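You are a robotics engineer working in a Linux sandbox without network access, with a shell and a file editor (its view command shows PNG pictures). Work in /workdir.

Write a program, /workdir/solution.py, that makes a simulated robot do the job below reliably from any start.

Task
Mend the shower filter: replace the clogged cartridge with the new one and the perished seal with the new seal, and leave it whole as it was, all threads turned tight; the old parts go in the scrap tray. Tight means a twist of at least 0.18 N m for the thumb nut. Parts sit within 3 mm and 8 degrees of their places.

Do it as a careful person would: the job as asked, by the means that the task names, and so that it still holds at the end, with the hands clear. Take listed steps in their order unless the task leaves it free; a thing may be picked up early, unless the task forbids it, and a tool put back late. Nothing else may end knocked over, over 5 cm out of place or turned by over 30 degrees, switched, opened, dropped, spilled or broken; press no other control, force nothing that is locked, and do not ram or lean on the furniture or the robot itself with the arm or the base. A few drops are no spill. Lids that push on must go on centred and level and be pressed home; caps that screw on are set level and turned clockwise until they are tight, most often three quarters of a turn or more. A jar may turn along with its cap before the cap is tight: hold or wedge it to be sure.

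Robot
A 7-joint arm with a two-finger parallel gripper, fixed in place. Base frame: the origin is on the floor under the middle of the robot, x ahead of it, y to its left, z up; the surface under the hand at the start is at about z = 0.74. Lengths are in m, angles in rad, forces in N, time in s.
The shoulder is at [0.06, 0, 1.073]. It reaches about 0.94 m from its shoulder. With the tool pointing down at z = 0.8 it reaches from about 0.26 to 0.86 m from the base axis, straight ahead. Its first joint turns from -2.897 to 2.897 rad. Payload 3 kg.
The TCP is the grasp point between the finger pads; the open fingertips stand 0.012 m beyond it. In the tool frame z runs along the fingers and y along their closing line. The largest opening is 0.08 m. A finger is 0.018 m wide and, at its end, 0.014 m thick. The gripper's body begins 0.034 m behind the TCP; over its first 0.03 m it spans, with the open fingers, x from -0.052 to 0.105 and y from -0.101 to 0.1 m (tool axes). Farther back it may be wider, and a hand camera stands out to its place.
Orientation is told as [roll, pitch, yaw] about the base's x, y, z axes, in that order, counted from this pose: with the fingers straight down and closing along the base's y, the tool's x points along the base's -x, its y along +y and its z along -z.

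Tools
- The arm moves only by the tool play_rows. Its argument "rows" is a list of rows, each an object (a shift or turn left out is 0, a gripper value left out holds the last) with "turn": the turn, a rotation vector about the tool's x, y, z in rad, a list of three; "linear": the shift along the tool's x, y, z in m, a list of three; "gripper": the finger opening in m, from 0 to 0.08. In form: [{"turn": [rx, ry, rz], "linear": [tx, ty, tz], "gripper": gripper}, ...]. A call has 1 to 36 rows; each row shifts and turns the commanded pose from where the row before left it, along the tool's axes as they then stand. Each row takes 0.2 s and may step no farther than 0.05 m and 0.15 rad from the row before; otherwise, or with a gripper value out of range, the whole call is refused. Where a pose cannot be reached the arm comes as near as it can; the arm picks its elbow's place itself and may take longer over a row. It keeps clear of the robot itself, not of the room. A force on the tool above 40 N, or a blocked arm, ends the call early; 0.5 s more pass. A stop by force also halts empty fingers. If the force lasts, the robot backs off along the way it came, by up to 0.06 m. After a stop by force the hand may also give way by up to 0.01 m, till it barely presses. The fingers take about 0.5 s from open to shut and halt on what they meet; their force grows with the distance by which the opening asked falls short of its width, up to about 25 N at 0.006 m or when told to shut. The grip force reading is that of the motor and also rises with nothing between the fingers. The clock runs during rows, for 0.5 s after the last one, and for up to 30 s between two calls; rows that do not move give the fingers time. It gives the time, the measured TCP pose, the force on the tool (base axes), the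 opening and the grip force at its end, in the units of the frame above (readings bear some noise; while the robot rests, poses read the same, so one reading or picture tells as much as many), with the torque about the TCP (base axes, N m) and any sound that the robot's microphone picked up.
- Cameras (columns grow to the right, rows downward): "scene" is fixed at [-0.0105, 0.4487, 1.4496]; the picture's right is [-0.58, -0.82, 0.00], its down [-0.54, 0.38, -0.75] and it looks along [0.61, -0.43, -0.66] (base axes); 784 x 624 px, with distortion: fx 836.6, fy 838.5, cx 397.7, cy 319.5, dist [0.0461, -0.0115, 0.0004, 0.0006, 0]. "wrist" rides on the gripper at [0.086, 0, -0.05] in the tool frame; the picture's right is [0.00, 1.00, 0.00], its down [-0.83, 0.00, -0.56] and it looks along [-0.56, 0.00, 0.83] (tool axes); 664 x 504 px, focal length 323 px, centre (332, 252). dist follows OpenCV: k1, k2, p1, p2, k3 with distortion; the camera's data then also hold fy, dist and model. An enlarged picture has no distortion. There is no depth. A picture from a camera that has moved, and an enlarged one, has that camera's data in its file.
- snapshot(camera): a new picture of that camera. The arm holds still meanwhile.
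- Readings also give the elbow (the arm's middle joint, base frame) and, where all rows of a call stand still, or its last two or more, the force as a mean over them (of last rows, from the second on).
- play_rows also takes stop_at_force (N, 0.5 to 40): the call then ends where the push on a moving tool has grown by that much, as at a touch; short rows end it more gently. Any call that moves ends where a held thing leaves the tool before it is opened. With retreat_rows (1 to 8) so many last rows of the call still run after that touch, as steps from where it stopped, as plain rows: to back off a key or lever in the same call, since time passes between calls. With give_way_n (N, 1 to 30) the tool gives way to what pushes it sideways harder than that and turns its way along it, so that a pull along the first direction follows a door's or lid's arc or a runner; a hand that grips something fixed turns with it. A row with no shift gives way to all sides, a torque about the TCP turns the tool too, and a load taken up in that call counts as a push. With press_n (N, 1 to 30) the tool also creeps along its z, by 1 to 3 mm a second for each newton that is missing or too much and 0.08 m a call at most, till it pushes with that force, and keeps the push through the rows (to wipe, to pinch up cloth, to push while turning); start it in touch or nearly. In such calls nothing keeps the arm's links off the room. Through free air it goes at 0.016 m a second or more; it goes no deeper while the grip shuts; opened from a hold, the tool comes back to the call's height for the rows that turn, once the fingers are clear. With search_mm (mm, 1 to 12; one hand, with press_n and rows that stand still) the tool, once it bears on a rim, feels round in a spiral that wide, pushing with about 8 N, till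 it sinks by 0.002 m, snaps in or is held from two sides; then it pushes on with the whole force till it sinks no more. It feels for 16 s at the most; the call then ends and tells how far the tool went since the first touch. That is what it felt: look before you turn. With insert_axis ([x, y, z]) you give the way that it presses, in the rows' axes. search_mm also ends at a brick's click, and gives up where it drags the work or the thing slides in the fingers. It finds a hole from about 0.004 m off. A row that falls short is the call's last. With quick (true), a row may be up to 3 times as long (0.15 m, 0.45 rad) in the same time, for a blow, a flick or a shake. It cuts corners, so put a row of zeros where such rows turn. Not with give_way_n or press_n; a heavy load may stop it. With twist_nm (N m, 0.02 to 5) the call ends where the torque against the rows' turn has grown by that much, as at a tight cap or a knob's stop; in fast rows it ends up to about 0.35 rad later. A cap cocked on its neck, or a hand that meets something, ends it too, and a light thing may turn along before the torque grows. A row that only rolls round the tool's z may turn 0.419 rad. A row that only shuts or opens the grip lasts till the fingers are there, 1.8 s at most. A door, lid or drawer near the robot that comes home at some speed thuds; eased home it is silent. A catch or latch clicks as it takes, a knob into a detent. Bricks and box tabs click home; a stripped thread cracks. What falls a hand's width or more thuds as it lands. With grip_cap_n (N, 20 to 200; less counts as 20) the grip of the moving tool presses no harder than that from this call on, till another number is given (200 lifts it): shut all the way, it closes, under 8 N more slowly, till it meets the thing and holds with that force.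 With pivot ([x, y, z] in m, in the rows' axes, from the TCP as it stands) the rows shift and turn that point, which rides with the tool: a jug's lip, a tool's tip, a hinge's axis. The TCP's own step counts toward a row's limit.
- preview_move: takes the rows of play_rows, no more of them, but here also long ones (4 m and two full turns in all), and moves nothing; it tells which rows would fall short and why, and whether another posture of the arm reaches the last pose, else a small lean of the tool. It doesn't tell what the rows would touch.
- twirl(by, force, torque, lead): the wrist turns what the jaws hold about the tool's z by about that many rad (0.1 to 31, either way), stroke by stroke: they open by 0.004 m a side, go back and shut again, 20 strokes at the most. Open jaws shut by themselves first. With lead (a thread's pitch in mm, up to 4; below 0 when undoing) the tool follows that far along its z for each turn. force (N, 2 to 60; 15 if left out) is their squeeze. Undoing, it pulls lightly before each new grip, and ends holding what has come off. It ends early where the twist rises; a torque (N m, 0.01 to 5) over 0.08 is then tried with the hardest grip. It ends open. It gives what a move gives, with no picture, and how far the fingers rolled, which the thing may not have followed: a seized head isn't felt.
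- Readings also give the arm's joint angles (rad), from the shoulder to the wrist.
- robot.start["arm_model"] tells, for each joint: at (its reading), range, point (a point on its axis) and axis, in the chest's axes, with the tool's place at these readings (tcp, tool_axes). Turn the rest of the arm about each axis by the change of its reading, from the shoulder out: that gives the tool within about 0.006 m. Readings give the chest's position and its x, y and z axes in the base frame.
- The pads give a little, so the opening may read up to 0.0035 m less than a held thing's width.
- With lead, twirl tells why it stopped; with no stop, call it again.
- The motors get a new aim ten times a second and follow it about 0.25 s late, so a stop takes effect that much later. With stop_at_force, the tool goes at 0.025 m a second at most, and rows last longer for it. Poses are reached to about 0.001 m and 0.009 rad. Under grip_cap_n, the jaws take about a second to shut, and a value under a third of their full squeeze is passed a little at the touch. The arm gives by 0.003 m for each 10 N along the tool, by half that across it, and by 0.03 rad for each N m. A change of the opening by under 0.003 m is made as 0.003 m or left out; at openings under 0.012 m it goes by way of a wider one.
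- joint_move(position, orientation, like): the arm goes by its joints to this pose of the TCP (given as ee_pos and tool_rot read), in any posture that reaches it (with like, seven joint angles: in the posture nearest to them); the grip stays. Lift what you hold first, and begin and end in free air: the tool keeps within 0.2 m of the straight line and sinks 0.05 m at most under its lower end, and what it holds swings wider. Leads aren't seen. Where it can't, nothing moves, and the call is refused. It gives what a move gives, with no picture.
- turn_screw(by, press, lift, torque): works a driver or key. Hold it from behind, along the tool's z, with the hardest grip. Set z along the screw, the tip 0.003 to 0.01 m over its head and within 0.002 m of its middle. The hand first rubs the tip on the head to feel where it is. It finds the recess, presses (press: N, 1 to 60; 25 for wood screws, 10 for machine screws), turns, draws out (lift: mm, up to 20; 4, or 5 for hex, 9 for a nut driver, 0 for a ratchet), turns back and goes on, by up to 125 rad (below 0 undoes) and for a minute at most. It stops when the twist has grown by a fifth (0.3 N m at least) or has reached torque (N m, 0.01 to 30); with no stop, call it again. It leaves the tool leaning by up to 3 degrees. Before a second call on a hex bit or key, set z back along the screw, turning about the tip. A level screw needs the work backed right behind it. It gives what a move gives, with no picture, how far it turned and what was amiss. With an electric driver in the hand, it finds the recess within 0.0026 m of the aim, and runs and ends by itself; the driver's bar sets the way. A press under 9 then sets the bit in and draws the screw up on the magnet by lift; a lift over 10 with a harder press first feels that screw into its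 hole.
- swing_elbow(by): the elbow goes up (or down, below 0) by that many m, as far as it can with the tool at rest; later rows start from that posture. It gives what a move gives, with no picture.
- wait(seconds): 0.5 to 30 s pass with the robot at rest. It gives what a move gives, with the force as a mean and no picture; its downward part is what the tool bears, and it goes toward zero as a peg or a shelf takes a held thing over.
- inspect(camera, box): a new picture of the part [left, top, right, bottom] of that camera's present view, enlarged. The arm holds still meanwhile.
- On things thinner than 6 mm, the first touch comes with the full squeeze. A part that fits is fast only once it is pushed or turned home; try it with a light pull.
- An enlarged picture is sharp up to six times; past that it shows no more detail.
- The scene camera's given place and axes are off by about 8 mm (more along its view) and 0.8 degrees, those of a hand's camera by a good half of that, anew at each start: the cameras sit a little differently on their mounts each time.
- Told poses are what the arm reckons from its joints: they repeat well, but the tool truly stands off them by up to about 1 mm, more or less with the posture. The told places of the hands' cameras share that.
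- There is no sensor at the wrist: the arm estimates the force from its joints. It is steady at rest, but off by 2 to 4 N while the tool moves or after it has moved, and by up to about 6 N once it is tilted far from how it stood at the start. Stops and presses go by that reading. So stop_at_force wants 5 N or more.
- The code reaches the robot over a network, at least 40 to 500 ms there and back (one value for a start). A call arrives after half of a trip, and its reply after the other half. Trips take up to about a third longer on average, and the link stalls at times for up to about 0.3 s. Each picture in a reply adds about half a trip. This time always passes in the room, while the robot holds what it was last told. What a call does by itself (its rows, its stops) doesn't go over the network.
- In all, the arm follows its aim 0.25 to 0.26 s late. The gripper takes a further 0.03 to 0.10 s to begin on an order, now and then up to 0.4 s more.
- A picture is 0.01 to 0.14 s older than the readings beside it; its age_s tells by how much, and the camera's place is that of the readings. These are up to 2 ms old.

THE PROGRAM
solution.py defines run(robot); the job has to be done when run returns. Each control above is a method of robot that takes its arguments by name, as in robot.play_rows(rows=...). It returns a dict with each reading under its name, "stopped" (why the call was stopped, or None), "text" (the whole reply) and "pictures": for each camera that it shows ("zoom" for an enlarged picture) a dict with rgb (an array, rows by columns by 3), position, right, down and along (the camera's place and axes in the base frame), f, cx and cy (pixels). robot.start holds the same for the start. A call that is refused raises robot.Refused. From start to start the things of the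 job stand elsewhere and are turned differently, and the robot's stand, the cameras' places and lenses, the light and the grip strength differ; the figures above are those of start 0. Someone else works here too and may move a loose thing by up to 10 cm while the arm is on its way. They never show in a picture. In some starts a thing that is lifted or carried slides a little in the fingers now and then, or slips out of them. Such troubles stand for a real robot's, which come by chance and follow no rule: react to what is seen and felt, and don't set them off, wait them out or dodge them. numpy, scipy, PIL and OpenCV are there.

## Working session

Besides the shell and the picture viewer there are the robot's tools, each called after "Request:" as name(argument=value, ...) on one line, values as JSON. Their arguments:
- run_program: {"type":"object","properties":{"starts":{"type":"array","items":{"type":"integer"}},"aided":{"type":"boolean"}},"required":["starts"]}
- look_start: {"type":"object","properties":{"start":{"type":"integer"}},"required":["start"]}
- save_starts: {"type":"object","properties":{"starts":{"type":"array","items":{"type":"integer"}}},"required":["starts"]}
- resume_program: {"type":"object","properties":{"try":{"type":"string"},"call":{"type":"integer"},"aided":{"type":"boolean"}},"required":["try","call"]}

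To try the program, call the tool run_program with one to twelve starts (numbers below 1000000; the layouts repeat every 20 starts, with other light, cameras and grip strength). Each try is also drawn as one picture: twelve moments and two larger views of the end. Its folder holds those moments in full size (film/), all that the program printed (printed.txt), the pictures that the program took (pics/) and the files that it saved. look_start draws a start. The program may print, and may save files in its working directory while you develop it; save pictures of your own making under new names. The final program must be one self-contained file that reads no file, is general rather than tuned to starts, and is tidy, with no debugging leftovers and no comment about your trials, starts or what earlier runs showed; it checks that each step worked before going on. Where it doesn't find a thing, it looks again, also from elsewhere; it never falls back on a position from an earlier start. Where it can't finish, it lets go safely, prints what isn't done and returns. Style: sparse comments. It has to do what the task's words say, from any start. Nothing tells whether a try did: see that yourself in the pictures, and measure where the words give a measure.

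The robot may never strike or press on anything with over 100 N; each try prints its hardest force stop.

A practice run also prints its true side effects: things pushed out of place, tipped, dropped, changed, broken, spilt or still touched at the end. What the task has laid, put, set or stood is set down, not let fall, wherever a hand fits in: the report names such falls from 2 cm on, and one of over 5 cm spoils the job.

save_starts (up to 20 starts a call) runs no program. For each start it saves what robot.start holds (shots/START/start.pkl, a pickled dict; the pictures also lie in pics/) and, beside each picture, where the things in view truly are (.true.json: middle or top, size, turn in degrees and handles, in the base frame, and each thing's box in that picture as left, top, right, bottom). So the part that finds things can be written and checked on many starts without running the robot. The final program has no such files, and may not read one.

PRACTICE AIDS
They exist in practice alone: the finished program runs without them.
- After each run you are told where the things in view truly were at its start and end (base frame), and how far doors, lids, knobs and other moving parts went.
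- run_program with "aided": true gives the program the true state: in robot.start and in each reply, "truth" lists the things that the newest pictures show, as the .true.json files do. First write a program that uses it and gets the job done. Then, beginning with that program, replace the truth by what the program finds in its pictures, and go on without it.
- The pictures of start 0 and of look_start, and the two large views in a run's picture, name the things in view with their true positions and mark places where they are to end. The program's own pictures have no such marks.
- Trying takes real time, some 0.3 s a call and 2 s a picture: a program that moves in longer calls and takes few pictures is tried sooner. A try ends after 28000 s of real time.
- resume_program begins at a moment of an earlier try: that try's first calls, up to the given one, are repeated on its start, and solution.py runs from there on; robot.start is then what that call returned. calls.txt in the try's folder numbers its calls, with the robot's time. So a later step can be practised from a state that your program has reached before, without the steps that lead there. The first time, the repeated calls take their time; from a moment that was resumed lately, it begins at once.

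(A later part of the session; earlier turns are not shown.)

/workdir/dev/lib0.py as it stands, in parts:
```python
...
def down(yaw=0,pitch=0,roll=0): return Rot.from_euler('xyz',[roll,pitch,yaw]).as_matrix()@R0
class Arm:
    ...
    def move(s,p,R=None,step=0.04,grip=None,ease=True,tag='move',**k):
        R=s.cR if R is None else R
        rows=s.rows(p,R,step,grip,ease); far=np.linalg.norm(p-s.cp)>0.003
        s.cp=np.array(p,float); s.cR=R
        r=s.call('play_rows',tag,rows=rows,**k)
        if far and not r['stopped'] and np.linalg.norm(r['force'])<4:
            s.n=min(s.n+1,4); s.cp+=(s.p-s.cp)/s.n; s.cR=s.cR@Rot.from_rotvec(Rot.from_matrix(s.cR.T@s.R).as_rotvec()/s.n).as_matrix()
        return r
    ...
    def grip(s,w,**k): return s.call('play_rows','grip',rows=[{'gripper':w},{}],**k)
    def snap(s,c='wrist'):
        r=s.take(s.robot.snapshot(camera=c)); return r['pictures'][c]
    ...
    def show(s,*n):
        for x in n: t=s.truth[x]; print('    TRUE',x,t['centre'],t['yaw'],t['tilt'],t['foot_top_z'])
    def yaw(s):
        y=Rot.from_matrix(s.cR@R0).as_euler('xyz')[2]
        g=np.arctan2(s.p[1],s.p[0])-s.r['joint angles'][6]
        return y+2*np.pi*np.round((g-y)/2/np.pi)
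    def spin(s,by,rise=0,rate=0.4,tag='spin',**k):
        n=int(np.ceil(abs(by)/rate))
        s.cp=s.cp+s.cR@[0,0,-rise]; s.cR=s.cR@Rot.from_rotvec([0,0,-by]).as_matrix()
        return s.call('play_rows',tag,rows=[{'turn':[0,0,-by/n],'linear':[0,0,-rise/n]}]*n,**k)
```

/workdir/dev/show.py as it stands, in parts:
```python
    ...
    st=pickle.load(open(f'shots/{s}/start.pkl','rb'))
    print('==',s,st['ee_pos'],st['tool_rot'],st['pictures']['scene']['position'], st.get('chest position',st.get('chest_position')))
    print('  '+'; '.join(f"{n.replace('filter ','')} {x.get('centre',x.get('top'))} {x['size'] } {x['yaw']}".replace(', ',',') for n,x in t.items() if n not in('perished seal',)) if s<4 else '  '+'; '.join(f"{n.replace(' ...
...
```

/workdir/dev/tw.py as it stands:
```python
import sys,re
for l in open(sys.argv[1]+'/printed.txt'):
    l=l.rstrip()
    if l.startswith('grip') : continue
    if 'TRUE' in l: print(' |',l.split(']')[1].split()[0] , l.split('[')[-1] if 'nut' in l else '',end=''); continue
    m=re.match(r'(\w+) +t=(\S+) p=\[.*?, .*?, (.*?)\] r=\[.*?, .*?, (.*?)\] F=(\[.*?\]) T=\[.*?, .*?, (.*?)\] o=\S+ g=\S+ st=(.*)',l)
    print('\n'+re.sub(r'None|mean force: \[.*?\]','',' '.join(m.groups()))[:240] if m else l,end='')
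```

```bash
cd /workdir; d=$(ls -d runs/* | tail -1); python3 dev/tw.py $d
```

```text
start 134.3 0.8979 0.241 [-0.1, 1.1, 0.5] -0.01  
spin 136.5 0.8977 3.039 [0.5, 1.5, 0.3] 0.06 
move 137.4 0.8991 3.028 [1.0, 1.5, 0.5] 0.06 
stroke 142.2 0.8981 -1.174 [-2.6, 2.6, 2.9] 0.07 
stroke 151.6 0.8969 -1.171 [-3.3, 1.7, 3.6] 0.09 
stroke 160.8 0.8955 -1.171 [-1.2, 1.7, 3.0] 0.01 
stroke 170.0 0.8939 -1.171 [-2.4, 1.0, 3.0] 0.02 
stroke 179.1 0.8922 -1.171 [-2.8, 1.2, 3.9] -0.01 
stroke 188.3 0.8907 -1.167 [-2.9, 1.6, 2.7] 0.05  | -161.0 0.881, 0.902] | -124.0 
spin 194.8 0.8897 2.737 [1.4, 0.0, -1.1] 0.07 
spin 195.6 0.8896 2.435 [1.1, 0.4, -1.1] 0.06 
spin 196.4 0.8896 2.136 [1.6, 1.4, -0.1] 0.13 
spin 197.2 0.8897 1.835 [-2.8, -1.5, 0.6] 0.11 
spin 198.0 0.8896 1.532 [-1.8, -1.7, -0.1] 0.06 
spin 198.8 0.8896 1.227 [-2.0, -2.5, 1.5] 0.02 
spin 199.7 0.8894 0.93 [-2.3, -2.7, 1.4] 0.03 
spin 200.5 0.8893 0.628 [-4.1, -1.5, 2.5] 0.2 
spin 201.3 0.8893 0.335 [-4.9, -1.4, 0.8] 0.01 
spin 202.2 0.8891 0.035 [-4.2, -1.2, 0.5] 0.07 
spin 203.1 0.889 -0.271 [-1.9, -1.1, -0.4] 0.03 
spin 203.8 0.889 -0.565 [-3.3, 1.3, 0.2] 0.13 
spin 204.7 0.8889 -0.869 [-2.1, 1.7, 0.6] 0.0 
spin 205.5 0.8888 -1.166 [-2.5, 2.6, 0.2] -0.01  | -42.0 0.881, 0.902] | -124.0 
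spin 211.6 0.8883 2.939 [1.1, -0.6, 0.2] 0.02  | -49.0 0.881, 0.902] | -123.0 
spin 212.6 0.8883 2.834 [0.2, 0.2, -0.6] -0.04  | -55.0 0.881, 0.902] | -123.0 
spin 213.6 0.8883 2.737 [1.0, -1.4, 0.3] 0.03  | -61.0 0.881, 0.902] | -123.0 
spin 214.5 0.8883 2.637 [0.5, -0.6, -0.2] 0.02  | -66.0 0.881, 0.902] | -123.0 
spin 215.7 0.8882 2.536 [0.4, -1.2, 0.5] 0.01  | -72.0 0.88, 0.902] | -123.0 
spin 216.6 0.8882 2.438 [0.8, -0.8, 0.9] -0.02  | -78.0 0.88, 0.901] | -123.0 
spin 218.3 0.8882 2.335 [1.5, 0.6, -0.1] 0.04  | -84.0 0.88, 0.901] | -123.0 
spin 219.3 0.8882 2.241 [1.9, -0.4, -3.6] 0.1  | -89.0 0.88, 0.901] | -123.0 
spin 220.2 0.8882 2.14 [1.2, 0.4, -3.5] 0.11  | -95.0 0.88, 0.901] | -123.0 
spin 221.2 0.8881 2.037 [0.4, 0.0, -2.9] 0.16  | -101.0 0.88, 0.901] | -123.0 
spin 222.2 0.8881 1.935 [0.5, -0.6, -3.7] 0.1  | -107.0 0.88, 0.901] | -123.0 
spin 223.2 0.8881 1.834 [0.9, 1.2, -4.6] 0.07  | -113.0 0.88, 0.901] | -123.0 
spin 224.2 0.8881 1.737 [-0.1, 0.6, -4.2] 0.09  | -118.0 0.88, 0.901] | -123.0 
spin 225.1 0.8881 1.637 [1.5, 1.5, -4.7] 0.14  | -124.0 0.88, 0.901] | -123.0 
spin 226.1 0.8881 1.534 [-0.3, 1.3, -4.0] 0.11  | -130.0 0.88, 0.901] | -123.0 
spin 227.1 0.8879 1.441 [-1.3, 0.5, -4.1] 0.05  | -135.0 0.88, 0.901] | -123.0 
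spin 228.0 0.8879 1.339 [-1.1, 1.4, -3.1] 0.04  | -141.0 0.88, 0.901] | -123.0 
spin 228.9 0.888 1.238 [-0.6, 1.7, -4.4] 0.1  | -147.0 0.88, 0.901] | -123.0 
spin 229.9 0.8881 1.135 [-3.8, -1.6, -3.2] 0.01  | -153.0 0.88, 0.901] | -123.0 
spin 230.8 0.888 1.04 [-1.6, 1.2, -3.4] -0.01  | -158.0 0.88, 0.901] | -124.0 
spin 231.8 0.888 0.937 [-2.6, 2.2, -3.1] 0.09  | -164.0 0.88, 0.901] | -124.0 
spin 232.8 0.8879 0.834 [-0.7, 0.8, -3.9] 0.05  | -170.0 0.88, 0.901] | -124.0 
spin 233.7 0.8878 0.737 [0.4, 1.9, -3.9] 0.08  | -176.0 0.88, 0.901] | -124.0 
spin 234.7 0.8879 0.635 [-1.0, 2.8, -2.6] 0.1  | 178.0 0.88, 0.901] | -124.0 
spin 235.6 0.8878 0.536 [-2.0, 2.5, -2.8] 0.08  | 173.0 0.88, 0.901] | -124.0 
spin 236.6 0.8879 0.44 [0.0, 2.8, -3.7] -0.04  | 167.0 0.88, 0.901] | -124.0 
spin 237.6 0.8878 0.34 [-1.2, 2.2, -3.8] -0.04  | 161.0 0.88, 0.901] | -124.0 
spin 238.5 0.8878 0.239 [-1.2, 1.2, -4.6] 0.08  | 156.0 0.88, 0.901] | -124.0 
spin 239.4 0.8879 0.136 [-2.0, 1.7, -2.7] 0.04  | 150.0 0.88, 0.901] | -124.0 
spin 240.4 0.8878 0.037 [-2.1, 0.8, -3.3] 0.09  | 144.0 0.88, 0.901] | -124.0 
```

```bash
cd /workdir; tail -1 runs/009_start0/calls.txt; cat > dev/t6.py <<'E'
def run(robot):
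    a=Arm(robot); a.snap(); R=down(0)
    h=np.array([0.559,0.1317]); az=np.arctan2(h[1],h[0])
    P=lambda xy,z: np.array([xy[0],xy[1],z])
    a.spin(az+2.8-a.yaw()); a.move(P(h,0.892),down(az+2.8))
    a.grip(0)
    for i in range(28):
        r=a.spin(-0.15); a.snap(); a.show('thumb nut','filter head')
        if abs(a.truth['filter head']['yaw']+124)>15: break
    a.grip(0.044)
E
cat dev/lib0.py dev/t6.py > solution.py
```

```text
199 242.9 s play_rows
```

Request:
resume_program(try="009_start0", call=199, aided=true)

```text
start 0: the program ran to its end; ended at 261 s after 31 calls; force stops 0; side effects: none; picture: runs/010_start0/film.png
truly, at the start (base frame, m): filter head middle [0.559, 0.132, 0.817], turned -124.0 degrees; carbon block middle [0.559, 0.132, 0.811], turned -124.0 degrees; new cartridge middle [0.594, -0.095, 0.762], turned -93.0 degrees; filter cover middle [0.559, 0.132, 0.828], turned -124.0 degrees; new seal middle [0.59, -0.165, 0.748], turned -93.0 degrees; thumb nut middle [0.559, 0.132, 0.89], turned -124.0 degrees; clogged cartridge middle [0.559, 0.132, 0.847], turned -124.0 degrees; perished seal middle [0.559, 0.132, 0.875], turned -124.0 degrees; scrap top [0.594, 0.347, 0.744], turned -84.0 degrees; filter tray middle [0.592, -0.125, 0.745], turned -93.0 degrees; filter leaflet middle [0.862, 0.026, 0.873], turned -73.0 degrees
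truly, at the end (base frame, m): filter head middle [0.564, 0.139, 0.817], turned -144.0 degrees; carbon block middle [0.564, 0.138, 0.811], turned -144.0 degrees; new cartridge middle [0.594, -0.095, 0.762], turned -93.0 degrees; filter cover middle [0.564, 0.139, 0.828], turned -144.0 degrees; new seal middle [0.59, -0.165, 0.748], turned -93.0 degrees; thumb nut middle [0.564, 0.139, 0.89], turned 86.0 degrees; clogged cartridge middle [0.564, 0.138, 0.847], turned -144.0 degrees; perished seal middle [0.564, 0.139, 0.875], turned -144.0 degrees; scrap top [0.594, 0.347, 0.744], turned -84.0 degrees; scrap tray middle [0.594, 0.347, 0.754], turned -84.0 degrees; filter tray middle [0.592, -0.125, 0.745], turned -93.0 degrees; filter leaflet middle [0.862, 0.026, 0.873], turned -73.0 degrees
9 p=[0.5594, 0.1309, 0.8938] r=[0.002, 0.0, 2.286] F=[0.3, -0.7, 0.1] T=[0.08, 0.06, 0.16] o=0.0306 g=23.2 st=None
    TRUE thumb nut [0.559, 0.132, 0.89] 114.0 0 [0.88, 0.901]
    TRUE filter head [0.559, 0.132, 0.817] -124.0 0 [0.74, 0.894]
spin       t=252.8 p=[0.5592, 0.1307, 0.8937] r=[0.002, 0.0, 2.142] F=[-1.5, -2.6, 1.2] T=[-0.14, 0.12, 0.52] o=0.0306 g=23.5 st=None
    TRUE thumb nut [0.559, 0.133, 0.89] 108.0 0 [0.88, 0.901]
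    TRUE filter head [0.559, 0.133, 0.817] -124.0 0 [0.74, 0.894]
spin       t=253.8 p=[0.5589, 0.1313, 0.8936] r=[0.002, 0.0, 2.0] F=[-1.9, -0.2, 0.3] T=[0.05, 0.02, 0.49] o=0.0309 g=24.1 st=None
    TRUE thumb nut [0.559, 0.133, 0.89] 103.0 0 [0.88, 0.901]
    TRUE filter head [0.559, 0.133, 0.817] -127.0 0 [0.74, 0.894]
spin       t=254.7 p=[0.559, 0.1306, 0.8935] r=[0.002, -0.002, 1.842] F=[-5.3, -1.4, 2.3] T=[-0.01, -0.02, 0.38] o=0.0315 g=25.1 st=None
    TRUE thumb nut [0.559, 0.134, 0.89] 101.0 0 [0.88, 0.901]
    TRUE filter head [0.559, 0.134, 0.817] -129.0 0 [0.74, 0.894]
spin       t=255.7 p=[0.5586, 0.1318, 0.8935] r=[0.002, -0.002, 1.691] F=[-1.6, 0.3, 0.5] T=[0.12, 0.29, 0.19] o=0.0315 g=25.1 st=None
    TRUE thumb nut [0.559, 0.136, 0.89] 98.0 0 [0.88, 0.901]
    TRUE filter head [0.559, 0.136, 0.817] -132.0 0 [0.74, 0.894]
spin       t=256.6 p=[0.5582, 0.1314, 0.8936] r=[0.004, -0.002, 1.534] F=[-4.8, -0.4, 0.8] T=[0.11, 0.05, 0.15] o=0.0312 g=24.1 st=None
    TRUE thumb nut [0.559, 0.138, 0.891] 97.0 0 [0.88, 0.901]
    TRUE filter head [0.559, 0.138, 0.817] -134.0 0 [0.74, 0.894]
spin       t=257.6 p=[0.5596, 0.1315, 0.8934] r=[0.0, 0.001, 1.379] F=[0.3, 4.6, -0.7] T=[-0.13, 0.0, -0.05] o=0.0306 g=23.2 st=None
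    TRUE thumb nut [0.562, 0.139, 0.89] 93.0 0 [0.88, 0.901]
    TRUE filter head [0.562, 0.139, 0.817] -137.0 0 [0.74, 0.894]
spin       t=258.5 p=[0.5588, 0.1317, 0.8933] r=[0.0, 0.0, 1.243] F=[-1.7, 1.1, -0.6] T=[-0.03, 0.02, 0.43] o=0.0306 g=24.1 st=None
    TRUE thumb nut [0.562, 0.139, 0.89] 91.0 0 [0.88, 0.901]
    TRUE filter head [0.562, 0.139, 0.817] -139.0 0 [0.74, 0.894]
spin       t=259.5 p=[0.5591, 0.1313, 0.8934] r=[0.002, 0.002, 1.089] F=[-3.5, 1.7, 0.2] T=[0.02, 0.13, 0.28] o=0.0309 g=23.8 st=None
    TRUE thumb nut [0.564, 0.139, 0.89] 86.0 0 [0.88, 0.901]
    TRUE filter head [0.564, 0.139, 0.817] -144.0 0 [0.74, 0.894]
grip       t=260.8 p=[0.5598, 0.1305, 0.8942] r=[0.0, -0.007, 1.08] F=[0.8, 0.3, -0.2] T=[-0.01, 0.16, 0.04] o=0.0438 g=0.1 st=None mean force: [-0.11, 0.68, -0.57]
```

```bash
cd /workdir; d=$(ls -d runs/* | tail -1); python3 dev/tw.py $d
```

```text
start 242.9 0.8867 0.037 [0.9, -0.5, -0.6] 0.07  
spin 245.3 0.8884 3.037 [0.3, 0.6, 0.0] 0.01 
move 246.1 0.8938 3.03 [-0.2, 0.7, 0.1] -0.02 
spin 248.1 0.8938 2.883 [2.2, 1.7, -0.7] 0.08  | 135.0 0.88, 0.901] | -124.0 
spin 249.0 0.8937 2.735 [2.1, 3.3, -0.2] 0.22  | 127.0 0.88, 0.901] | -124.0 
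spin 250.0 0.8938 2.588 [0.0, -1.1, 0.7] 0.13  | 119.0 0.88, 0.901] | -124.0 
spin 250.9 0.8938 2.438 [2.1, -1.1, -0.3] 0.37  | 114.0 0.88, 0.901] | -124.0 
spin 251.9 0.8938 2.286 [0.3, -0.7, 0.1] 0.16  | 114.0 0.88, 0.901] | -124.0 
spin 252.8 0.8937 2.142 [-1.5, -2.6, 1.2] 0.52  | 108.0 0.88, 0.901] | -124.0 
spin 253.8 0.8936 2.0 [-1.9, -0.2, 0.3] 0.49  | 103.0 0.88, 0.901] | -127.0 
spin 254.7 0.8935 1.842 [-5.3, -1.4, 2.3] 0.38  | 101.0 0.88, 0.901] | -129.0 
spin 255.7 0.8935 1.691 [-1.6, 0.3, 0.5] 0.19  | 98.0 0.88, 0.901] | -132.0 
spin 256.6 0.8936 1.534 [-4.8, -0.4, 0.8] 0.15  | 97.0 0.88, 0.901] | -134.0 
spin 257.6 0.8934 1.379 [0.3, 4.6, -0.7] -0.05  | 93.0 0.88, 0.901] | -137.0 
spin 258.5 0.8933 1.243 [-1.7, 1.1, -0.6] 0.43  | 91.0 0.88, 0.901] | -139.0 
spin 259.5 0.8934 1.089 [-3.5, 1.7, 0.2] 0.28  | 86.0 0.88, 0.901] | -144.0 
```

```bash
cd /workdir; mkdir -p src; cat > src/a_vision.py <<'E'
"""Mends the shower filter: swaps its cartridge and seal, and screws it together again."""
from dataclasses import dataclass

import cv2
import numpy as np
from scipy.optimize import least_squares
from scipy.spatial.transform import Rotation

MM = 1e-3
UP = np.array([0.0, 0.0, 1.0])
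TOOL_DOWN = np.diag([-1.0, 1.0, -1.0])
TIP = 0.012
PALM = 0.034
PITCH = 1.25 * MM

NONE, BLUE, RED, WHITE, BROWN, GREY, HOLE, GLASS = range(8)


def unit(v):
    return v / np.maximum(np.linalg.norm(v, axis=-1, keepdims=True), 1e-12)


def turn(vector):
    return Rotation.from_rotvec(vector).as_matrix()


def at(xy, z):
    return np.array([xy[0], xy[1], z], float)


def heading(angle):
    return np.array([np.cos(angle), np.sin(angle), 0.0])


def angle_between(a, b):
    return float(np.arccos(np.clip(np.dot(a, b), -1, 1)))


def apart(a, b):
    return float(np.hypot(a[0] - b[0], a[1] - b[1]))


def frame(axis):
    x = unit(np.cross([0, 1, 0] if abs(axis[1]) < 0.9 else [1, 0, 0], axis))
    return np.column_stack([x, np.cross(axis, x), axis])


def sample(image, uv):
    uv = np.clip(uv, -9, 9999).astype(np.float32)
    return cv2.remap(image, uv[..., 0], uv[..., 1], cv2.INTER_LINEAR)


def disc(radius):
    return cv2.getStructuringElement(cv2.MORPH_ELLIPSE, (2 * int(radius) + 1,) * 2)


@dataclass
class Pose:
    centre: np.ndarray
    axis: np.ndarray
    score: float = 0.0

    @property
    def tilt(self):
        return angle_between(self.axis, UP)


class Shape:
    """A solid of revolution. Outline: (radius, height, colour up to the next point), in mm."""

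    def __init__(self, colour, outline, reversible=False):
        self.colour, self.reversible = colour, reversible
        points = np.array([p[:2] for p in outline]) * MM
        self.radius, self.height = points.max(axis=0)
        self.points = points - [0, self.height / 2]
        self.labels = [p[2] for p in outline]
        self.size = float(np.hypot(self.radius, self.height / 2))

    def half_height(self, axis):
        """How far the centre lies above the lowest point."""
        side = np.sqrt(max(0.0, 1 - axis[2] ** 2))
        return float(np.max(self.points[:, 0] * side - self.points[:, 1] * axis[2]))

    def cast(self, pose, origin, rays):
        """The colour that each ray meets first."""
        axes = frame(pose.axis)
        o, d = (origin - pose.centre) @ axes, rays @ axes
        dd, od = d[..., 0] ** 2 + d[..., 1] ** 2, o[0] * d[..., 0] + o[1] * d[..., 1]
        oo, dz = o[0] ** 2 + o[1] ** 2, d[..., 2]
        nearest, seen = np.full(dz.shape, np.inf), np.zeros(dz.shape, int)
        with np.errstate(all='ignore'):
            for (r0, z0), (r1, z1), label in zip(self.points, np.roll(self.points, -1, 0), self.labels):
                if z0 == z1:
                    t = (z0 - o[2]) / dz
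                    hits = [(t, (np.sqrt(oo + 2 * t * od + t * t * dd) - r0) / (r1 - r0))]
                else:
                    k = (r1 - r0) / (z1 - z0)
                    r = r0 + k * (o[2] - z0)
                    a, b = dd - (k * dz) ** 2, od - r * k * dz
                    root = np.sqrt(b * b - a * (oo - r * r))
                    hits = [(t, (o[2] + t * dz - z0) / (z1 - z0)) for t in ((-b - root) / a, (root - b) / a)]
                for t, share in hits:
                    first = (t > 0) & (t < nearest) & (share >= 0) & (share <= 1)
                    nearest[first], seen[first] = t[first], label
        return seen

    def edges(self, pose, view):
        """Points on the border of the shape's main colour, with their outward normals in the picture."""
        axes = frame(pose.axis)
        eye = (view.origin - pose.centre) @ axes
        points, tangents = [], []
        for (r0, z0), (r1, z1) in zip(self.points, np.roll(self.points, -1, 0)):
            if r0 < 0.6 * self.radius:
                continue
            a = np.linspace(0, 2 * np.pi, int(r0 / MM * 5), endpoint=False)
            points.append(np.column_stack([r0 * np.cos(a), r0 * np.sin(a), np.full(len(a), z0)]))
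            tangents.append(np.column_stack([-np.sin(a), np.cos(a), 0 * a]))
            if r0 == r1 and np.hypot(*eye[:2]) > r0:
                z = np.linspace(z0, z1, int(abs(z1 - z0) / MM) + 2)[1:-1]
                for side in (-1, 1):
                    a = np.arctan2(eye[1], eye[0]) + side * np.arccos(r0 / np.hypot(*eye[:2]))
                    points.append(r0 * heading(a) + np.outer(z, UP))
                    tangents.append(np.tile(UP, (len(z), 1)))
        points = np.vstack(points) @ axes.T + pose.centre
        uv, normals = view.normals(points, np.vstack(tangents) @ axes.T)
        a, b = (self.cast(pose, view.origin, view.rays(uv + s * normals)) for s in (-0.03, 0.03))
        keep = ((a == self.colour) != (b == self.colour)) & (a != HOLE) & (b != HOLE) & view.sees(uv)
        normals[b == self.colour] *= -1
        return points[keep], normals[keep]


def cartridge(pleats):
    return Shape(BLUE, [(6.7, 0, BLUE), (21.3, 0, BLUE), (22, 0.7, BLUE), (22, 3, BLUE), (20.5, 3, pleats),
                        (20.5, 33, BLUE), (22, 33, BLUE), (22, 35.3, BLUE), (21.3, 36, BLUE), (6.7, 36, HOLE),
                        (5.2, 34.5, HOLE), (5.2, 1.5, HOLE)], reversible=True)


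def seal(colour):
    return Shape(colour, [(5.5, 0, colour), (11.3, 0, colour), (12, 0.7, colour), (12, 8.3, colour),
                          (11.3, 9, colour), (5.5, 9, HOLE), (4.7, 8.2, HOLE), (4.7, 0.8, HOLE)], reversible=True)


NUT = Shape(BLUE, [(5, 0, BLUE), (15, 0, BLUE), (15.7, 0.7, BLUE), (15.7, 15.5, BLUE), (15.2, 16, BLUE),
                   (15.2, 19, BLUE), (13.2, 21, BLUE), (0, 21, HOLE), (0, 16, HOLE), (4, 16, HOLE), (4, 1, HOLE)])
COVER = Shape(BLUE, [(26, 0, BLUE), (29, 0, BLUE), (29, 5, GLASS), (28.6, 5, GLASS), (28.6, 83, BLUE),
                     (29, 83, BLUE), (29, 85.3, BLUE), (28.3, 86, BLUE), (5.2, 86, HOLE), (5.2, 83, BLUE),
                     (26, 83, GLASS), (26, 5, BLUE)])


class View:
    """A picture with its camera. `mount` corrects the told place: shift and turn in the camera's axes."""

    def __init__(self, picture, mount=np.zeros(6)):
        self.rgb = np.ascontiguousarray(picture['rgb'][..., :3]).astype(np.float32)
        axes = np.column_stack([picture[k] for k in ('right', 'down', 'along')])
        self.told = np.array(picture['position'], float), Rotation.from_matrix(axes).as_matrix()
        self.focal = np.array([picture['f'], picture.get('fy', picture['f'])], float)
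        self.middle = np.array([picture['cx'], picture['cy']], float) - 0.5
        self.dist = np.array(picture.get('dist', np.zeros(5)), float)
        self.clear = np.zeros(self.rgb.shape[:2], np.float32)
        self.clear[2:-2, 2:-2] = 1
        self.maps = {}
        self.remount(mount)

    def remount(self, mount):
        position, axes = self.told
        self.origin, self.axes = position + axes @ mount[:3], axes @ turn(mount[3:])

    def distort(self, xy):
        k1, k2, p1, p2, k3 = self.dist
        x, y = xy[..., 0], xy[..., 1]
        rr = np.minimum(x * x + y * y, 2.0)
        gain = 1 + rr * (k1 + rr * (k2 + rr * k3))
        return np.stack([x * gain + 2 * p1 * x * y + p2 * (rr + 2 * x * x),
                         y * gain + 2 * p2 * x * y + p1 * (rr + 2 * y * y)], -1)

    def project(self, points):
        c = (points - self.origin) @ self.axes
        xy = c[..., :2] / np.maximum(c[..., 2:], 1e-4)
        return (self.distort(xy) if self.dist.any() else xy) * self.focal + self.middle

    def rays(self, uv):
        xy = seen = (uv - self.middle) / self.focal
        for _ in range(6 if self.dist.any() else 0):
            xy = xy + seen - self.distort(xy)
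        return np.concatenate([xy, np.ones(xy.shape[:-1] + (1,))], -1) @ self.axes.T

    def on_level(self, uv, z):
        rays = self.rays(np.asarray(uv, float))
        return self.origin + rays * (z - self.origin[2]) / np.minimum(rays[..., 2:], -1e-3)

    def scale(self, point):
        """Pixels per metre at a point."""
        return self.focal[0] / max((point - self.origin) @ self.axes[:, 2], 0.02)

    def normals(self, points, tangents):
        uv = self.project(points)
        along = unit(self.project(points + 1e-5 * tangents) - uv)
        return uv, along[:, ::-1] * [1, -1]

    def sees(self, uv):
        return sample(self.clear, np.reshape(uv, (-1, 1, 2)))[:, 0] > 0.99

    def hide(self, points):
        hull = cv2.convexHull(np.clip(self.project(points), -2e4, 2e4).astype(np.int32))
        cv2.fillConvexPoly(self.clear, hull, 0)

    def mask(self, colour):
        if colour not in self.maps:
            hue, sat, val = cv2.split(cv2.cvtColor(cv2.GaussianBlur(self.rgb, (0, 0), 0.7), cv2.COLOR_RGB2HSV))
            if colour == BLUE:
                found = (hue > 200) & (hue < 250) & (sat > 0.36) & (sat * val > 22)
            elif colour == RED:
                found = ((hue < 14) | (hue > 340)) & (sat > 0.5) & (sat * val > 25)
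            elif colour == BROWN:
                found = ((hue < 30) | (hue > 340)) & (sat > 0.45) & (val < 150)
            else:
                found = sat < 0.25
            self.maps[colour] = found.astype(np.float32)
        return self.maps[colour]

    def contrast(self, colour):
        """An image that is brighter inside things of this colour than around them."""
        weights = {BLUE: (-1, 0, 1), RED: (1, -1.6, 0.3)}[colour]
        return self.rgb @ np.array(weights, np.float32)

    def match(self, image, points, normals, reach):
        """For each point, the nearby place along its normal where the image falls most steeply."""
        uv = self.project(points)
        steps = np.arange(-int(reach) - 2, int(reach) + 2.1, 0.5)
        line = uv[:, None] + steps[:, None] * normals[:, None]
        profile = sum(sample(image, line + s * normals[:, None, ::-1] * [1, -1]) for s in (-1, 0, 1)) / 3
        fall = profile[:, :-4] + profile[:, 1:-3] - profile[:, 3:-1] - profile[:, 4:]
        steps = steps[2:-2]
        best = np.argmax(fall * (1 - 0.5 * (steps / (reach + 1)) ** 2), axis=1)
        inner, rows = np.clip(best, 1, len(steps) - 2), np.arange(len(uv))
        a, b, c = (fall[rows, inner + i] for i in (-1, 0, 1))
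        offset = steps[inner] + 0.5 * np.clip(0.5 * (c - a) / np.maximum(2 * b - a - c, 1e-3), -1, 1)
        found = uv + offset[:, None] * normals
        return found, (b > 16) & (best == inner) & self.sees(found)


def solve(residuals, count, prior):
    """Robust least squares over small changes; `prior` holds their expected sizes."""
    def cost(x):
        r = residuals(x * prior)
        return np.concatenate([np.sign(r) * np.sqrt(np.log1p(r * r)), x])
    return least_squares(cost, np.zeros(count), diff_step=None, method='lm', max_nfev=15 * count).x * prior


def fit(shape, pose, views, slack=(0.02, 0.02, 0, 0), reach=0.004):
    """Fits the shape to its edges. `slack`: how freely x, y, z (m) and the tilt (rad) may change."""
    prior = np.maximum([*slack, slack[3]], 1e-9)
    start, axes, change = pose, frame(pose.axis), np.zeros(5)

    def moved(x):
        spin = turn(axes[:, :2] @ x[3:])
        return start.centre + x[:3], spin

    hits = total = 0
    for share in (1, 0.6, 0.35, 0.25, 0.2):
        centre, spin = moved(change)
        pose, found, total = Pose(centre, spin @ start.axis), [], 0
        for view in views:
            points, normals = shape.edges(pose, view)
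            total += len(points)
            if len(points):
                scale = view.scale(centre)
                uv, good = view.match(view.contrast(shape.colour), points, normals, max(2, share * reach * scale))
                found.append((view, (points[good] - centre) @ spin, normals[good], uv[good],
                              max(0.6, 0.12 * MM * scale) * max(1, 3 * share)))
        if sum(len(f[1]) for f in found) < 12:
            return Pose(start.centre, start.axis)

        def residuals(x):
            centre, spin = moved(x)
            return np.concatenate([np.sum((v.project(p @ spin.T + centre) - uv) * n, 1) / noise
                                   for v, p, n, uv, noise in found])
        change = solve(residuals, change, prior)
        hits = np.sum(np.abs(residuals(change)) < 2)
    centre, spin = moved(change)
    return Pose(centre, spin @ start.axis, hits / total)
E
python3 - <<'E'
s=open('/workdir/src/a_vision.py').read()
s=s.replace("def solve(residuals, count, prior):","def solve(residuals, guess, prior):").replace("np.zeros(count), diff_step=None, method='lm', max_nfev=15 * count)","guess / prior, max_nfev=12)")
open('/workdir/src/a_vision.py','w').write(s)
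E
cat > dev/u.py <<'E'
import sys,json,glob,time; sys.path.insert(0,'/workdir/src')
import numpy as np, cv2
np.set_printoptions(precision=4,suppress=True,linewidth=160)
def load(f):
    d=json.load(open(f[:-4]+'.json')); d['rgb']=cv2.imread(f)[...,::-1]; return d
def pic(run,n):
    return load(glob.glob(f'/workdir/runs/{run:03d}_*/pics/{n:03d}_*.png')[0])
def draw(view,items,k=2,size=None,out=560):
    im=cv2.resize(view.rgb[...,::-1].astype(np.uint8),None,fx=k,fy=k,interpolation=cv2.INTER_CUBIC); al=[]
    for sh,po in items:
        p,n=sh.edges(po,view); uv=view.project(p); al.append(uv)
        for u in (uv+.5)*k-.5: cv2.circle(im,(int(round(u[0])),int(round(u[1]))),1,(0,255,255),-1)
    al=np.vstack(al) if len(al) and sum(map(len,al)) else np.array([[0,0],view.rgb.shape[1::-1]])
    c=(al.min(0)+al.max(0))/2*k; r=(size or np.ptp(al,axis=0).max()*0.6)*k
    M=np.array([[out/2/r,0,-(c[0]-r)*out/2/r],[0,out/2/r,-(c[1]-r)*out/2/r]])
    return cv2.warpAffine(im,M,(out,out),flags=cv2.INTER_LINEAR)
def grid(ims,cols,f='/workdir/dev/m.png'):
    ims=list(ims)
    while len(ims)%cols: ims.append(ims[0]*0)
    cv2.imwrite(f,np.vstack([np.hstack(ims[i:i+cols]) for i in range(0,len(ims),cols)]))
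E
cat > dev/v1.py <<'E'
from u import *
from a_vision import *
ims=[]
for run,n,sh,c,sl in ((2,6,cartridge(WHITE),(.594,-.095,.762),0),(2,6,seal(RED),(.59,-.165,.7485),0),(2,7,COVER,(.559,.132,.828),0),(6,23,NUT,(.5575,.131,.940),1),(6,66,COVER,(.559,.132,.953),1),(7,122,cartridge(BROWN),(.559,.132,.922),1)):
    v=View(pic(run,n)); t=time.time()
    p=fit(sh,Pose(np.array(c),UP),[v],(.02,.02,.02*sl,0),0.016 if not sl else .008)
    p=fit(sh,p,[v],(.02,.02,.02,0.05)); print(p,time.time()-t)
    ims.append(draw(v,[(sh,p)],k=2 if run==2 or n==23 else 3))
grid(ims,3)
E
cd dev; python3 v1.py
```

```text
Pose(centre=array([ 0.582 , -0.0887,  0.7735]), axis=array([-0.0124,  0.0108,  0.9999]), score=np.float64(0.754863813229572)) 0.06455135345458984
Pose(centre=array([ 0.5786, -0.1592,  0.7597]), axis=array([-0.0127,  0.0099,  0.9999]), score=np.float64(1.0)) 0.03532838821411133
Pose(centre=array([0.5481, 0.1381, 0.8377]), axis=array([-0.0112,  0.0076,  0.9999]), score=np.float64(0.7615894039735099)) 0.054029226303100586
Pose(centre=array([0.5543, 0.1335, 0.9412]), axis=array([-0.0051,  0.0128,  0.9999]), score=np.float64(0.6576576576576577)) 0.042319297790527344
Pose(centre=array([0.5558, 0.1319, 0.955 ]), axis=array([-0.011 ,  0.0084,  0.9999]), score=np.float64(0.662962962962963)) 0.05774235725402832
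Pose(centre=array([0.5577, 0.1287, 0.9229]), axis=array([-0.0042, -0.0037,  1.    ]), score=np.float64(0.8257261410788381)) 0.04357481002807617
```

View /workdir/dev/m.png

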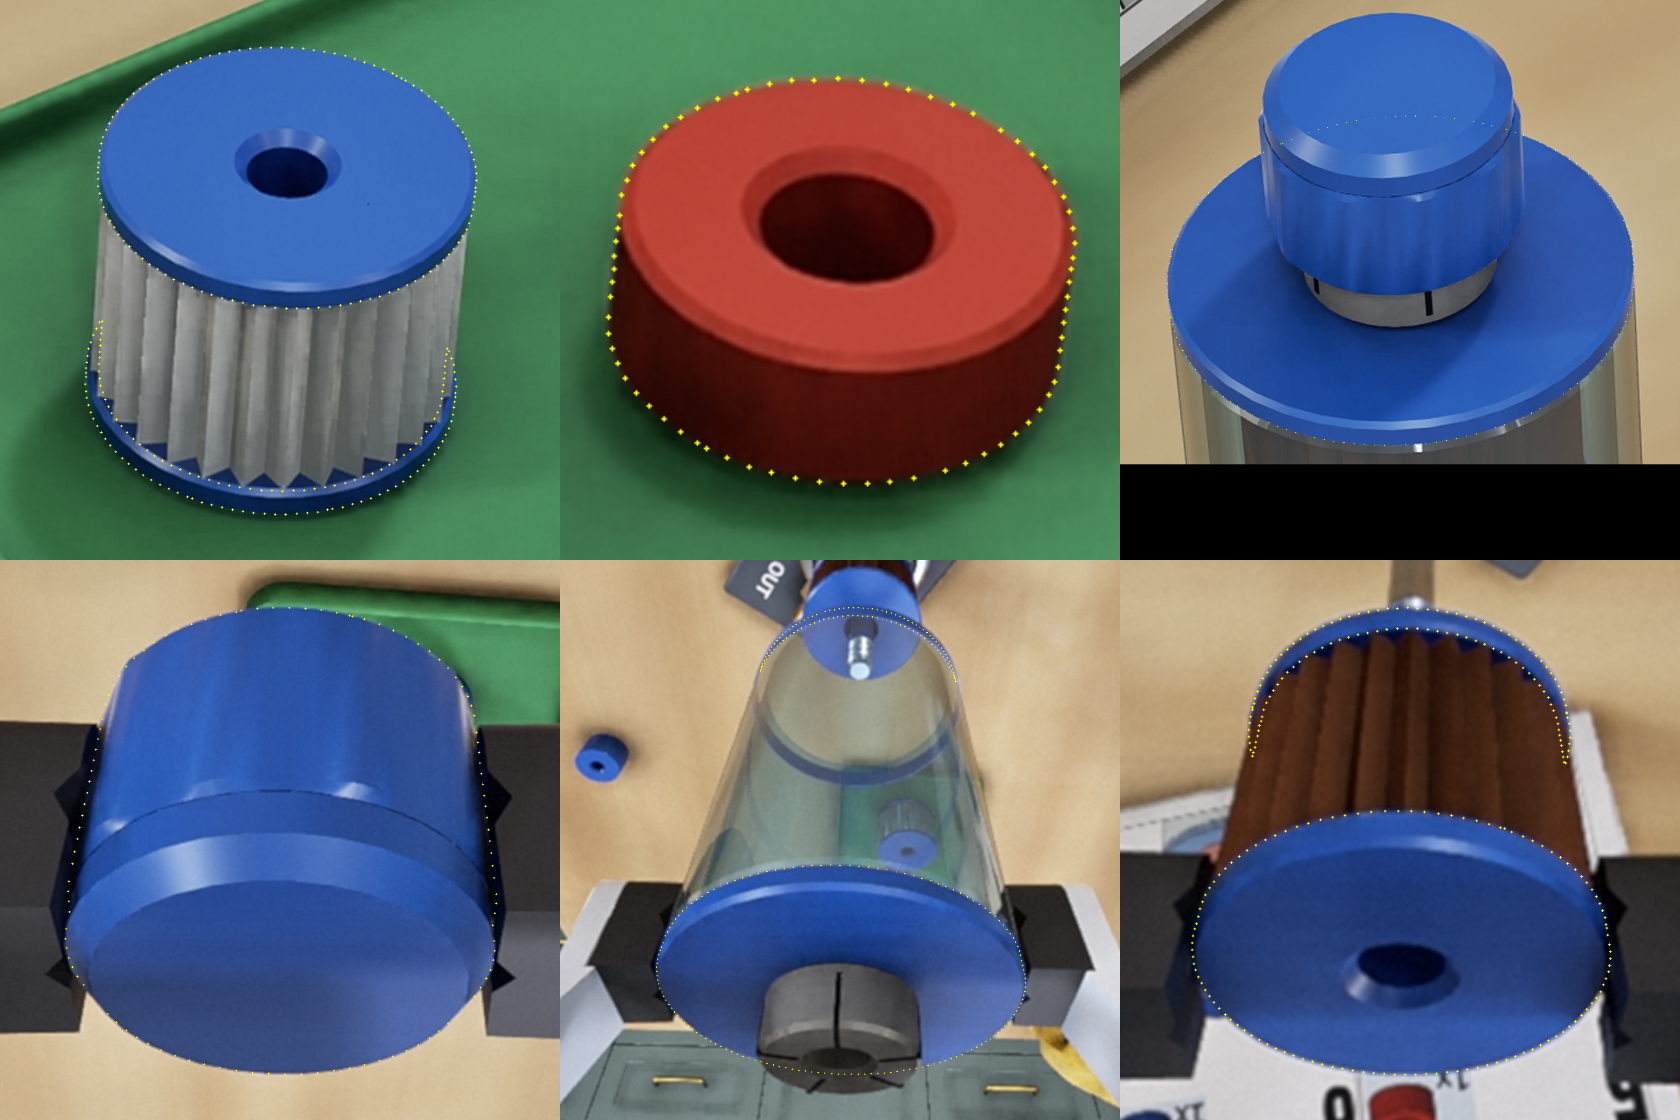

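```bash
cd /workdir; cat > dev/v2.py <<'E'
from u import *
from a_vision import *
WHOLE = Shape(BLUE, [(26, 0, BLUE), (29, 0, BLUE), (29, 5, GLASS), (28.6, 5, GLASS), (28.6, 83, BLUE),
                     (29, 83, BLUE), (29, 85.3, BLUE), (28.3, 86, BLUE), (12, 86, HOLE), (12, 95, BLUE), (15,95,BLUE),(15.7,95.7,BLUE),(15.7,110.5,BLUE),(15.2,111,BLUE),(15.2,114,BLUE),(13.2,116,BLUE),(0,116,BLUE),(0,83,BLUE),
                     (26, 83, GLASS), (26, 5, BLUE)])
def plate(c,yaw,dims,view):
    L,W,top,bot=dims; P=[];T=[];N=[]
    for k in range(4):
        n=heading(yaw+k*np.pi/2); t=heading(yaw+(k+1)*np.pi/2); a,b=(L,W) if k%2==0 else (W,L)
        z=bot if (view.origin-c)@n>a else top
        s=np.linspace(-1,1,30 if k%2 else 20)*(b-.008)
        P.append(at(c,c[2]+z)+a*n+np.outer(s,t)); T.append(np.tile(t,(len(s),1))); N.append(np.tile(n,(len(s),1)))
    P,T,N=map(np.vstack,(P,T,N)); uv,nn=view.normals(P,T)
    nn*=np.sign(np.sum((view.project(P+1e-3*N)-uv)*nn,1))[:,None]
    return P,nn
views=[View(pic(7,n)) for n in (3,6,9,11)]+[View(pic(3,n)) for n in (8,)]+[View(pic(2,n)) for n in (9,10,0) if n]
x=np.zeros(14); c0=np.array([.559,.132,.785+.058]); d0=np.array([.075,.05,-.092,-.1]); y0=np.radians(-124)
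prior=np.array([.005]*3+[.01]*3+[.01,.01,1e-5,.1]+[.002]*4)
for reach in (.008,.005,.003,.002,.001,.001,.001):
    F=[]
    for v in views:
        v.remount(x[:6]); c=c0+x[6:9]; s=v.scale(c)
        p,n=WHOLE.edges(Pose(c,UP),v); uv,g=v.match(v.contrast(BLUE),p,n,max(2,reach*s))
        P,nn=plate(c,y0+x[9],d0+x[10:],v); U,G=v.match(v.contrast(BLUE),P,nn,max(2,reach*s*.7))
        G&=WHOLE.cast(Pose(c,UP),v.origin,v.rays(U))==0
        F.append((v,p[g]-c,n[g],uv[g],G,nn,U,max(.6,reach*s*.3)))
    def res(x,sep=False):
        o=[]
        for v,p,n,uv,G,nn,U,noise in F:
            v.remount(x[:6]); c=c0+x[6:9]
            o.append(np.sum((v.project(p+c)-uv)*n,1)/noise)
            o.append(np.sum((v.project(plate(c,y0+x[9],d0+x[10:],v)[0])-U)*nn,1)[G]/noise)
        return o if sep else np.concatenate(o)
    x=solve(res,x,prior)
    print(x[:3]*1e3,np.degrees(x[3:6]),c0+x[6:9],np.degrees(y0+x[9]),d0+x[10:]+[0,0,.843,.843])
print([ (round(float(np.median(r)),2),round(float(np.median(abs(r))),2)) for r in res(x,True)])
np.save('mount0.npy',x[:6])
ims=[]
for v in views[:6]:
    class Pl:
        def edges(s,po,v): return plate(c0+x[6:9],y0+x[9],d0+x[10:],v)
    ims.append(draw(v,[(WHOLE,Pose(c0+x[6:9],UP)),(Pl(),None)],k=2))
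grid(ims,3)
for run,n,sh,c in ((7,72,NUT,(.559,.132,.9475)),(7,200,NUT,(.56,.132,.903)),(7,198,NUT,(.56,.132,.915)),(7,163,COVER,(.56,.132,.947)),(7,122,cartridge(BROWN),(.559,.132,.922)),(7,136,cartridge(WHITE),(.585,-.118,.762)),(7,136,seal(RED),(.59,-.165,.7485)),(7,80,NUT,(.509,-.111,.7505))):
    v=View(pic(run,n),x[:6]); p=fit(sh,Pose(np.array(c),UP),[v],(.02,.02,.02,0.05)); print(n,c,p)
E
cd dev; python3 v2.py
```

```text
[3.0064 0.4659 1.5184] [-0.1793 -0.096  -0.5223] [0.5584 0.1307 0.843 ] -123.7279527255746 [0.0752 0.05   0.7489 0.7439]
[3.0248 0.546  1.7114] [-0.1846 -0.1095 -0.4895] [0.5584 0.1307 0.843 ] -123.75991929189415 [0.0751 0.05   0.7491 0.7447]
[3.0281 0.451  1.7355] [-0.2207 -0.1108 -0.4891] [0.5584 0.1307 0.843 ] -123.766082088919 [0.0751 0.05   0.7492 0.7455]
[3.0027 0.3051 1.8392] [-0.2711 -0.1016 -0.5072] [0.5584 0.1307 0.843 ] -123.74338316052935 [0.0749 0.0499 0.7496 0.7459]
[2.9316 0.1631 2.0578] [-0.3163 -0.0743 -0.5495] [0.5585 0.1307 0.843 ] -123.69507761512459 [0.0748 0.0498 0.7501 0.7458]
[2.9291 0.1669 2.0634] [-0.3149 -0.0734 -0.5494] [0.5585 0.1307 0.843 ] -123.69799189244526 [0.0748 0.0498 0.7501 0.7458]
[2.9301 0.169  2.0635] [-0.3143 -0.0737 -0.549 ] [0.5585 0.1307 0.843 ] -123.69850481993748 [0.0748 0.0498 0.7501 0.7458]
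[(-0.85, 0.92), (0.11, 0.24), (-0.16, 0.77), (-0.2, 0.56), (-0.29, 0.45), (-0.12, 0.34), (-0.38, 0.49), (0.06, 0.33), (-0.65, 0.83), (-0.14, 0.38), (-0.22, 0.64), (0.3, 0.33), (-0.27, 0.58), (-0.14, 0.19)]
72 (0.559, 0.132, 0.9475) Pose(centre=array([0.5588, 0.1314, 0.9473]), axis=array([-0.0159, -0.0073,  0.9998]), score=np.float64(0.8141592920353983))
200 (0.56, 0.132, 0.903) Pose(centre=array([0.5587, 0.1311, 0.903 ]), axis=array([0.0172, 0.0002, 0.9999]), score=np.float64(0.6666666666666666))
198 (0.56, 0.132, 0.915) Pose(centre=array([0.5595, 0.1314, 0.9154]), axis=array([-0.0071, -0.0128,  0.9999]), score=np.float64(0.7435897435897436))
163 (0.56, 0.132, 0.947) Pose(centre=array([0.5595, 0.1315, 0.9475]), axis=array([-0.0001, -0.0032,  1.    ]), score=np.float64(0.7453874538745388))
122 (0.559, 0.132, 0.922) Pose(centre=array([0.5594, 0.1318, 0.9217]), axis=array([-0.0097,  0.0022,  1.    ]), score=np.float64(0.8132780082987552))
136 (0.585, -0.118, 0.762) Pose(centre=array([ 0.5839, -0.1242,  0.7625]), axis=array([-0.0006, -0.0016,  1.    ]), score=np.float64(0.8582375478927203))
136 (0.59, -0.165, 0.7485) Pose(centre=array([ 0.59  , -0.1661,  0.7477]), axis=array([-0.0341, -0.0061,  0.9994]), score=np.float64(0.7368421052631579))
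80 (0.509, -0.111, 0.7505) Pose(centre=array([ 0.5089, -0.1108,  0.7507]), axis=array([-0.0365, -0.0171,  0.9992]), score=np.float64(1.0))
```

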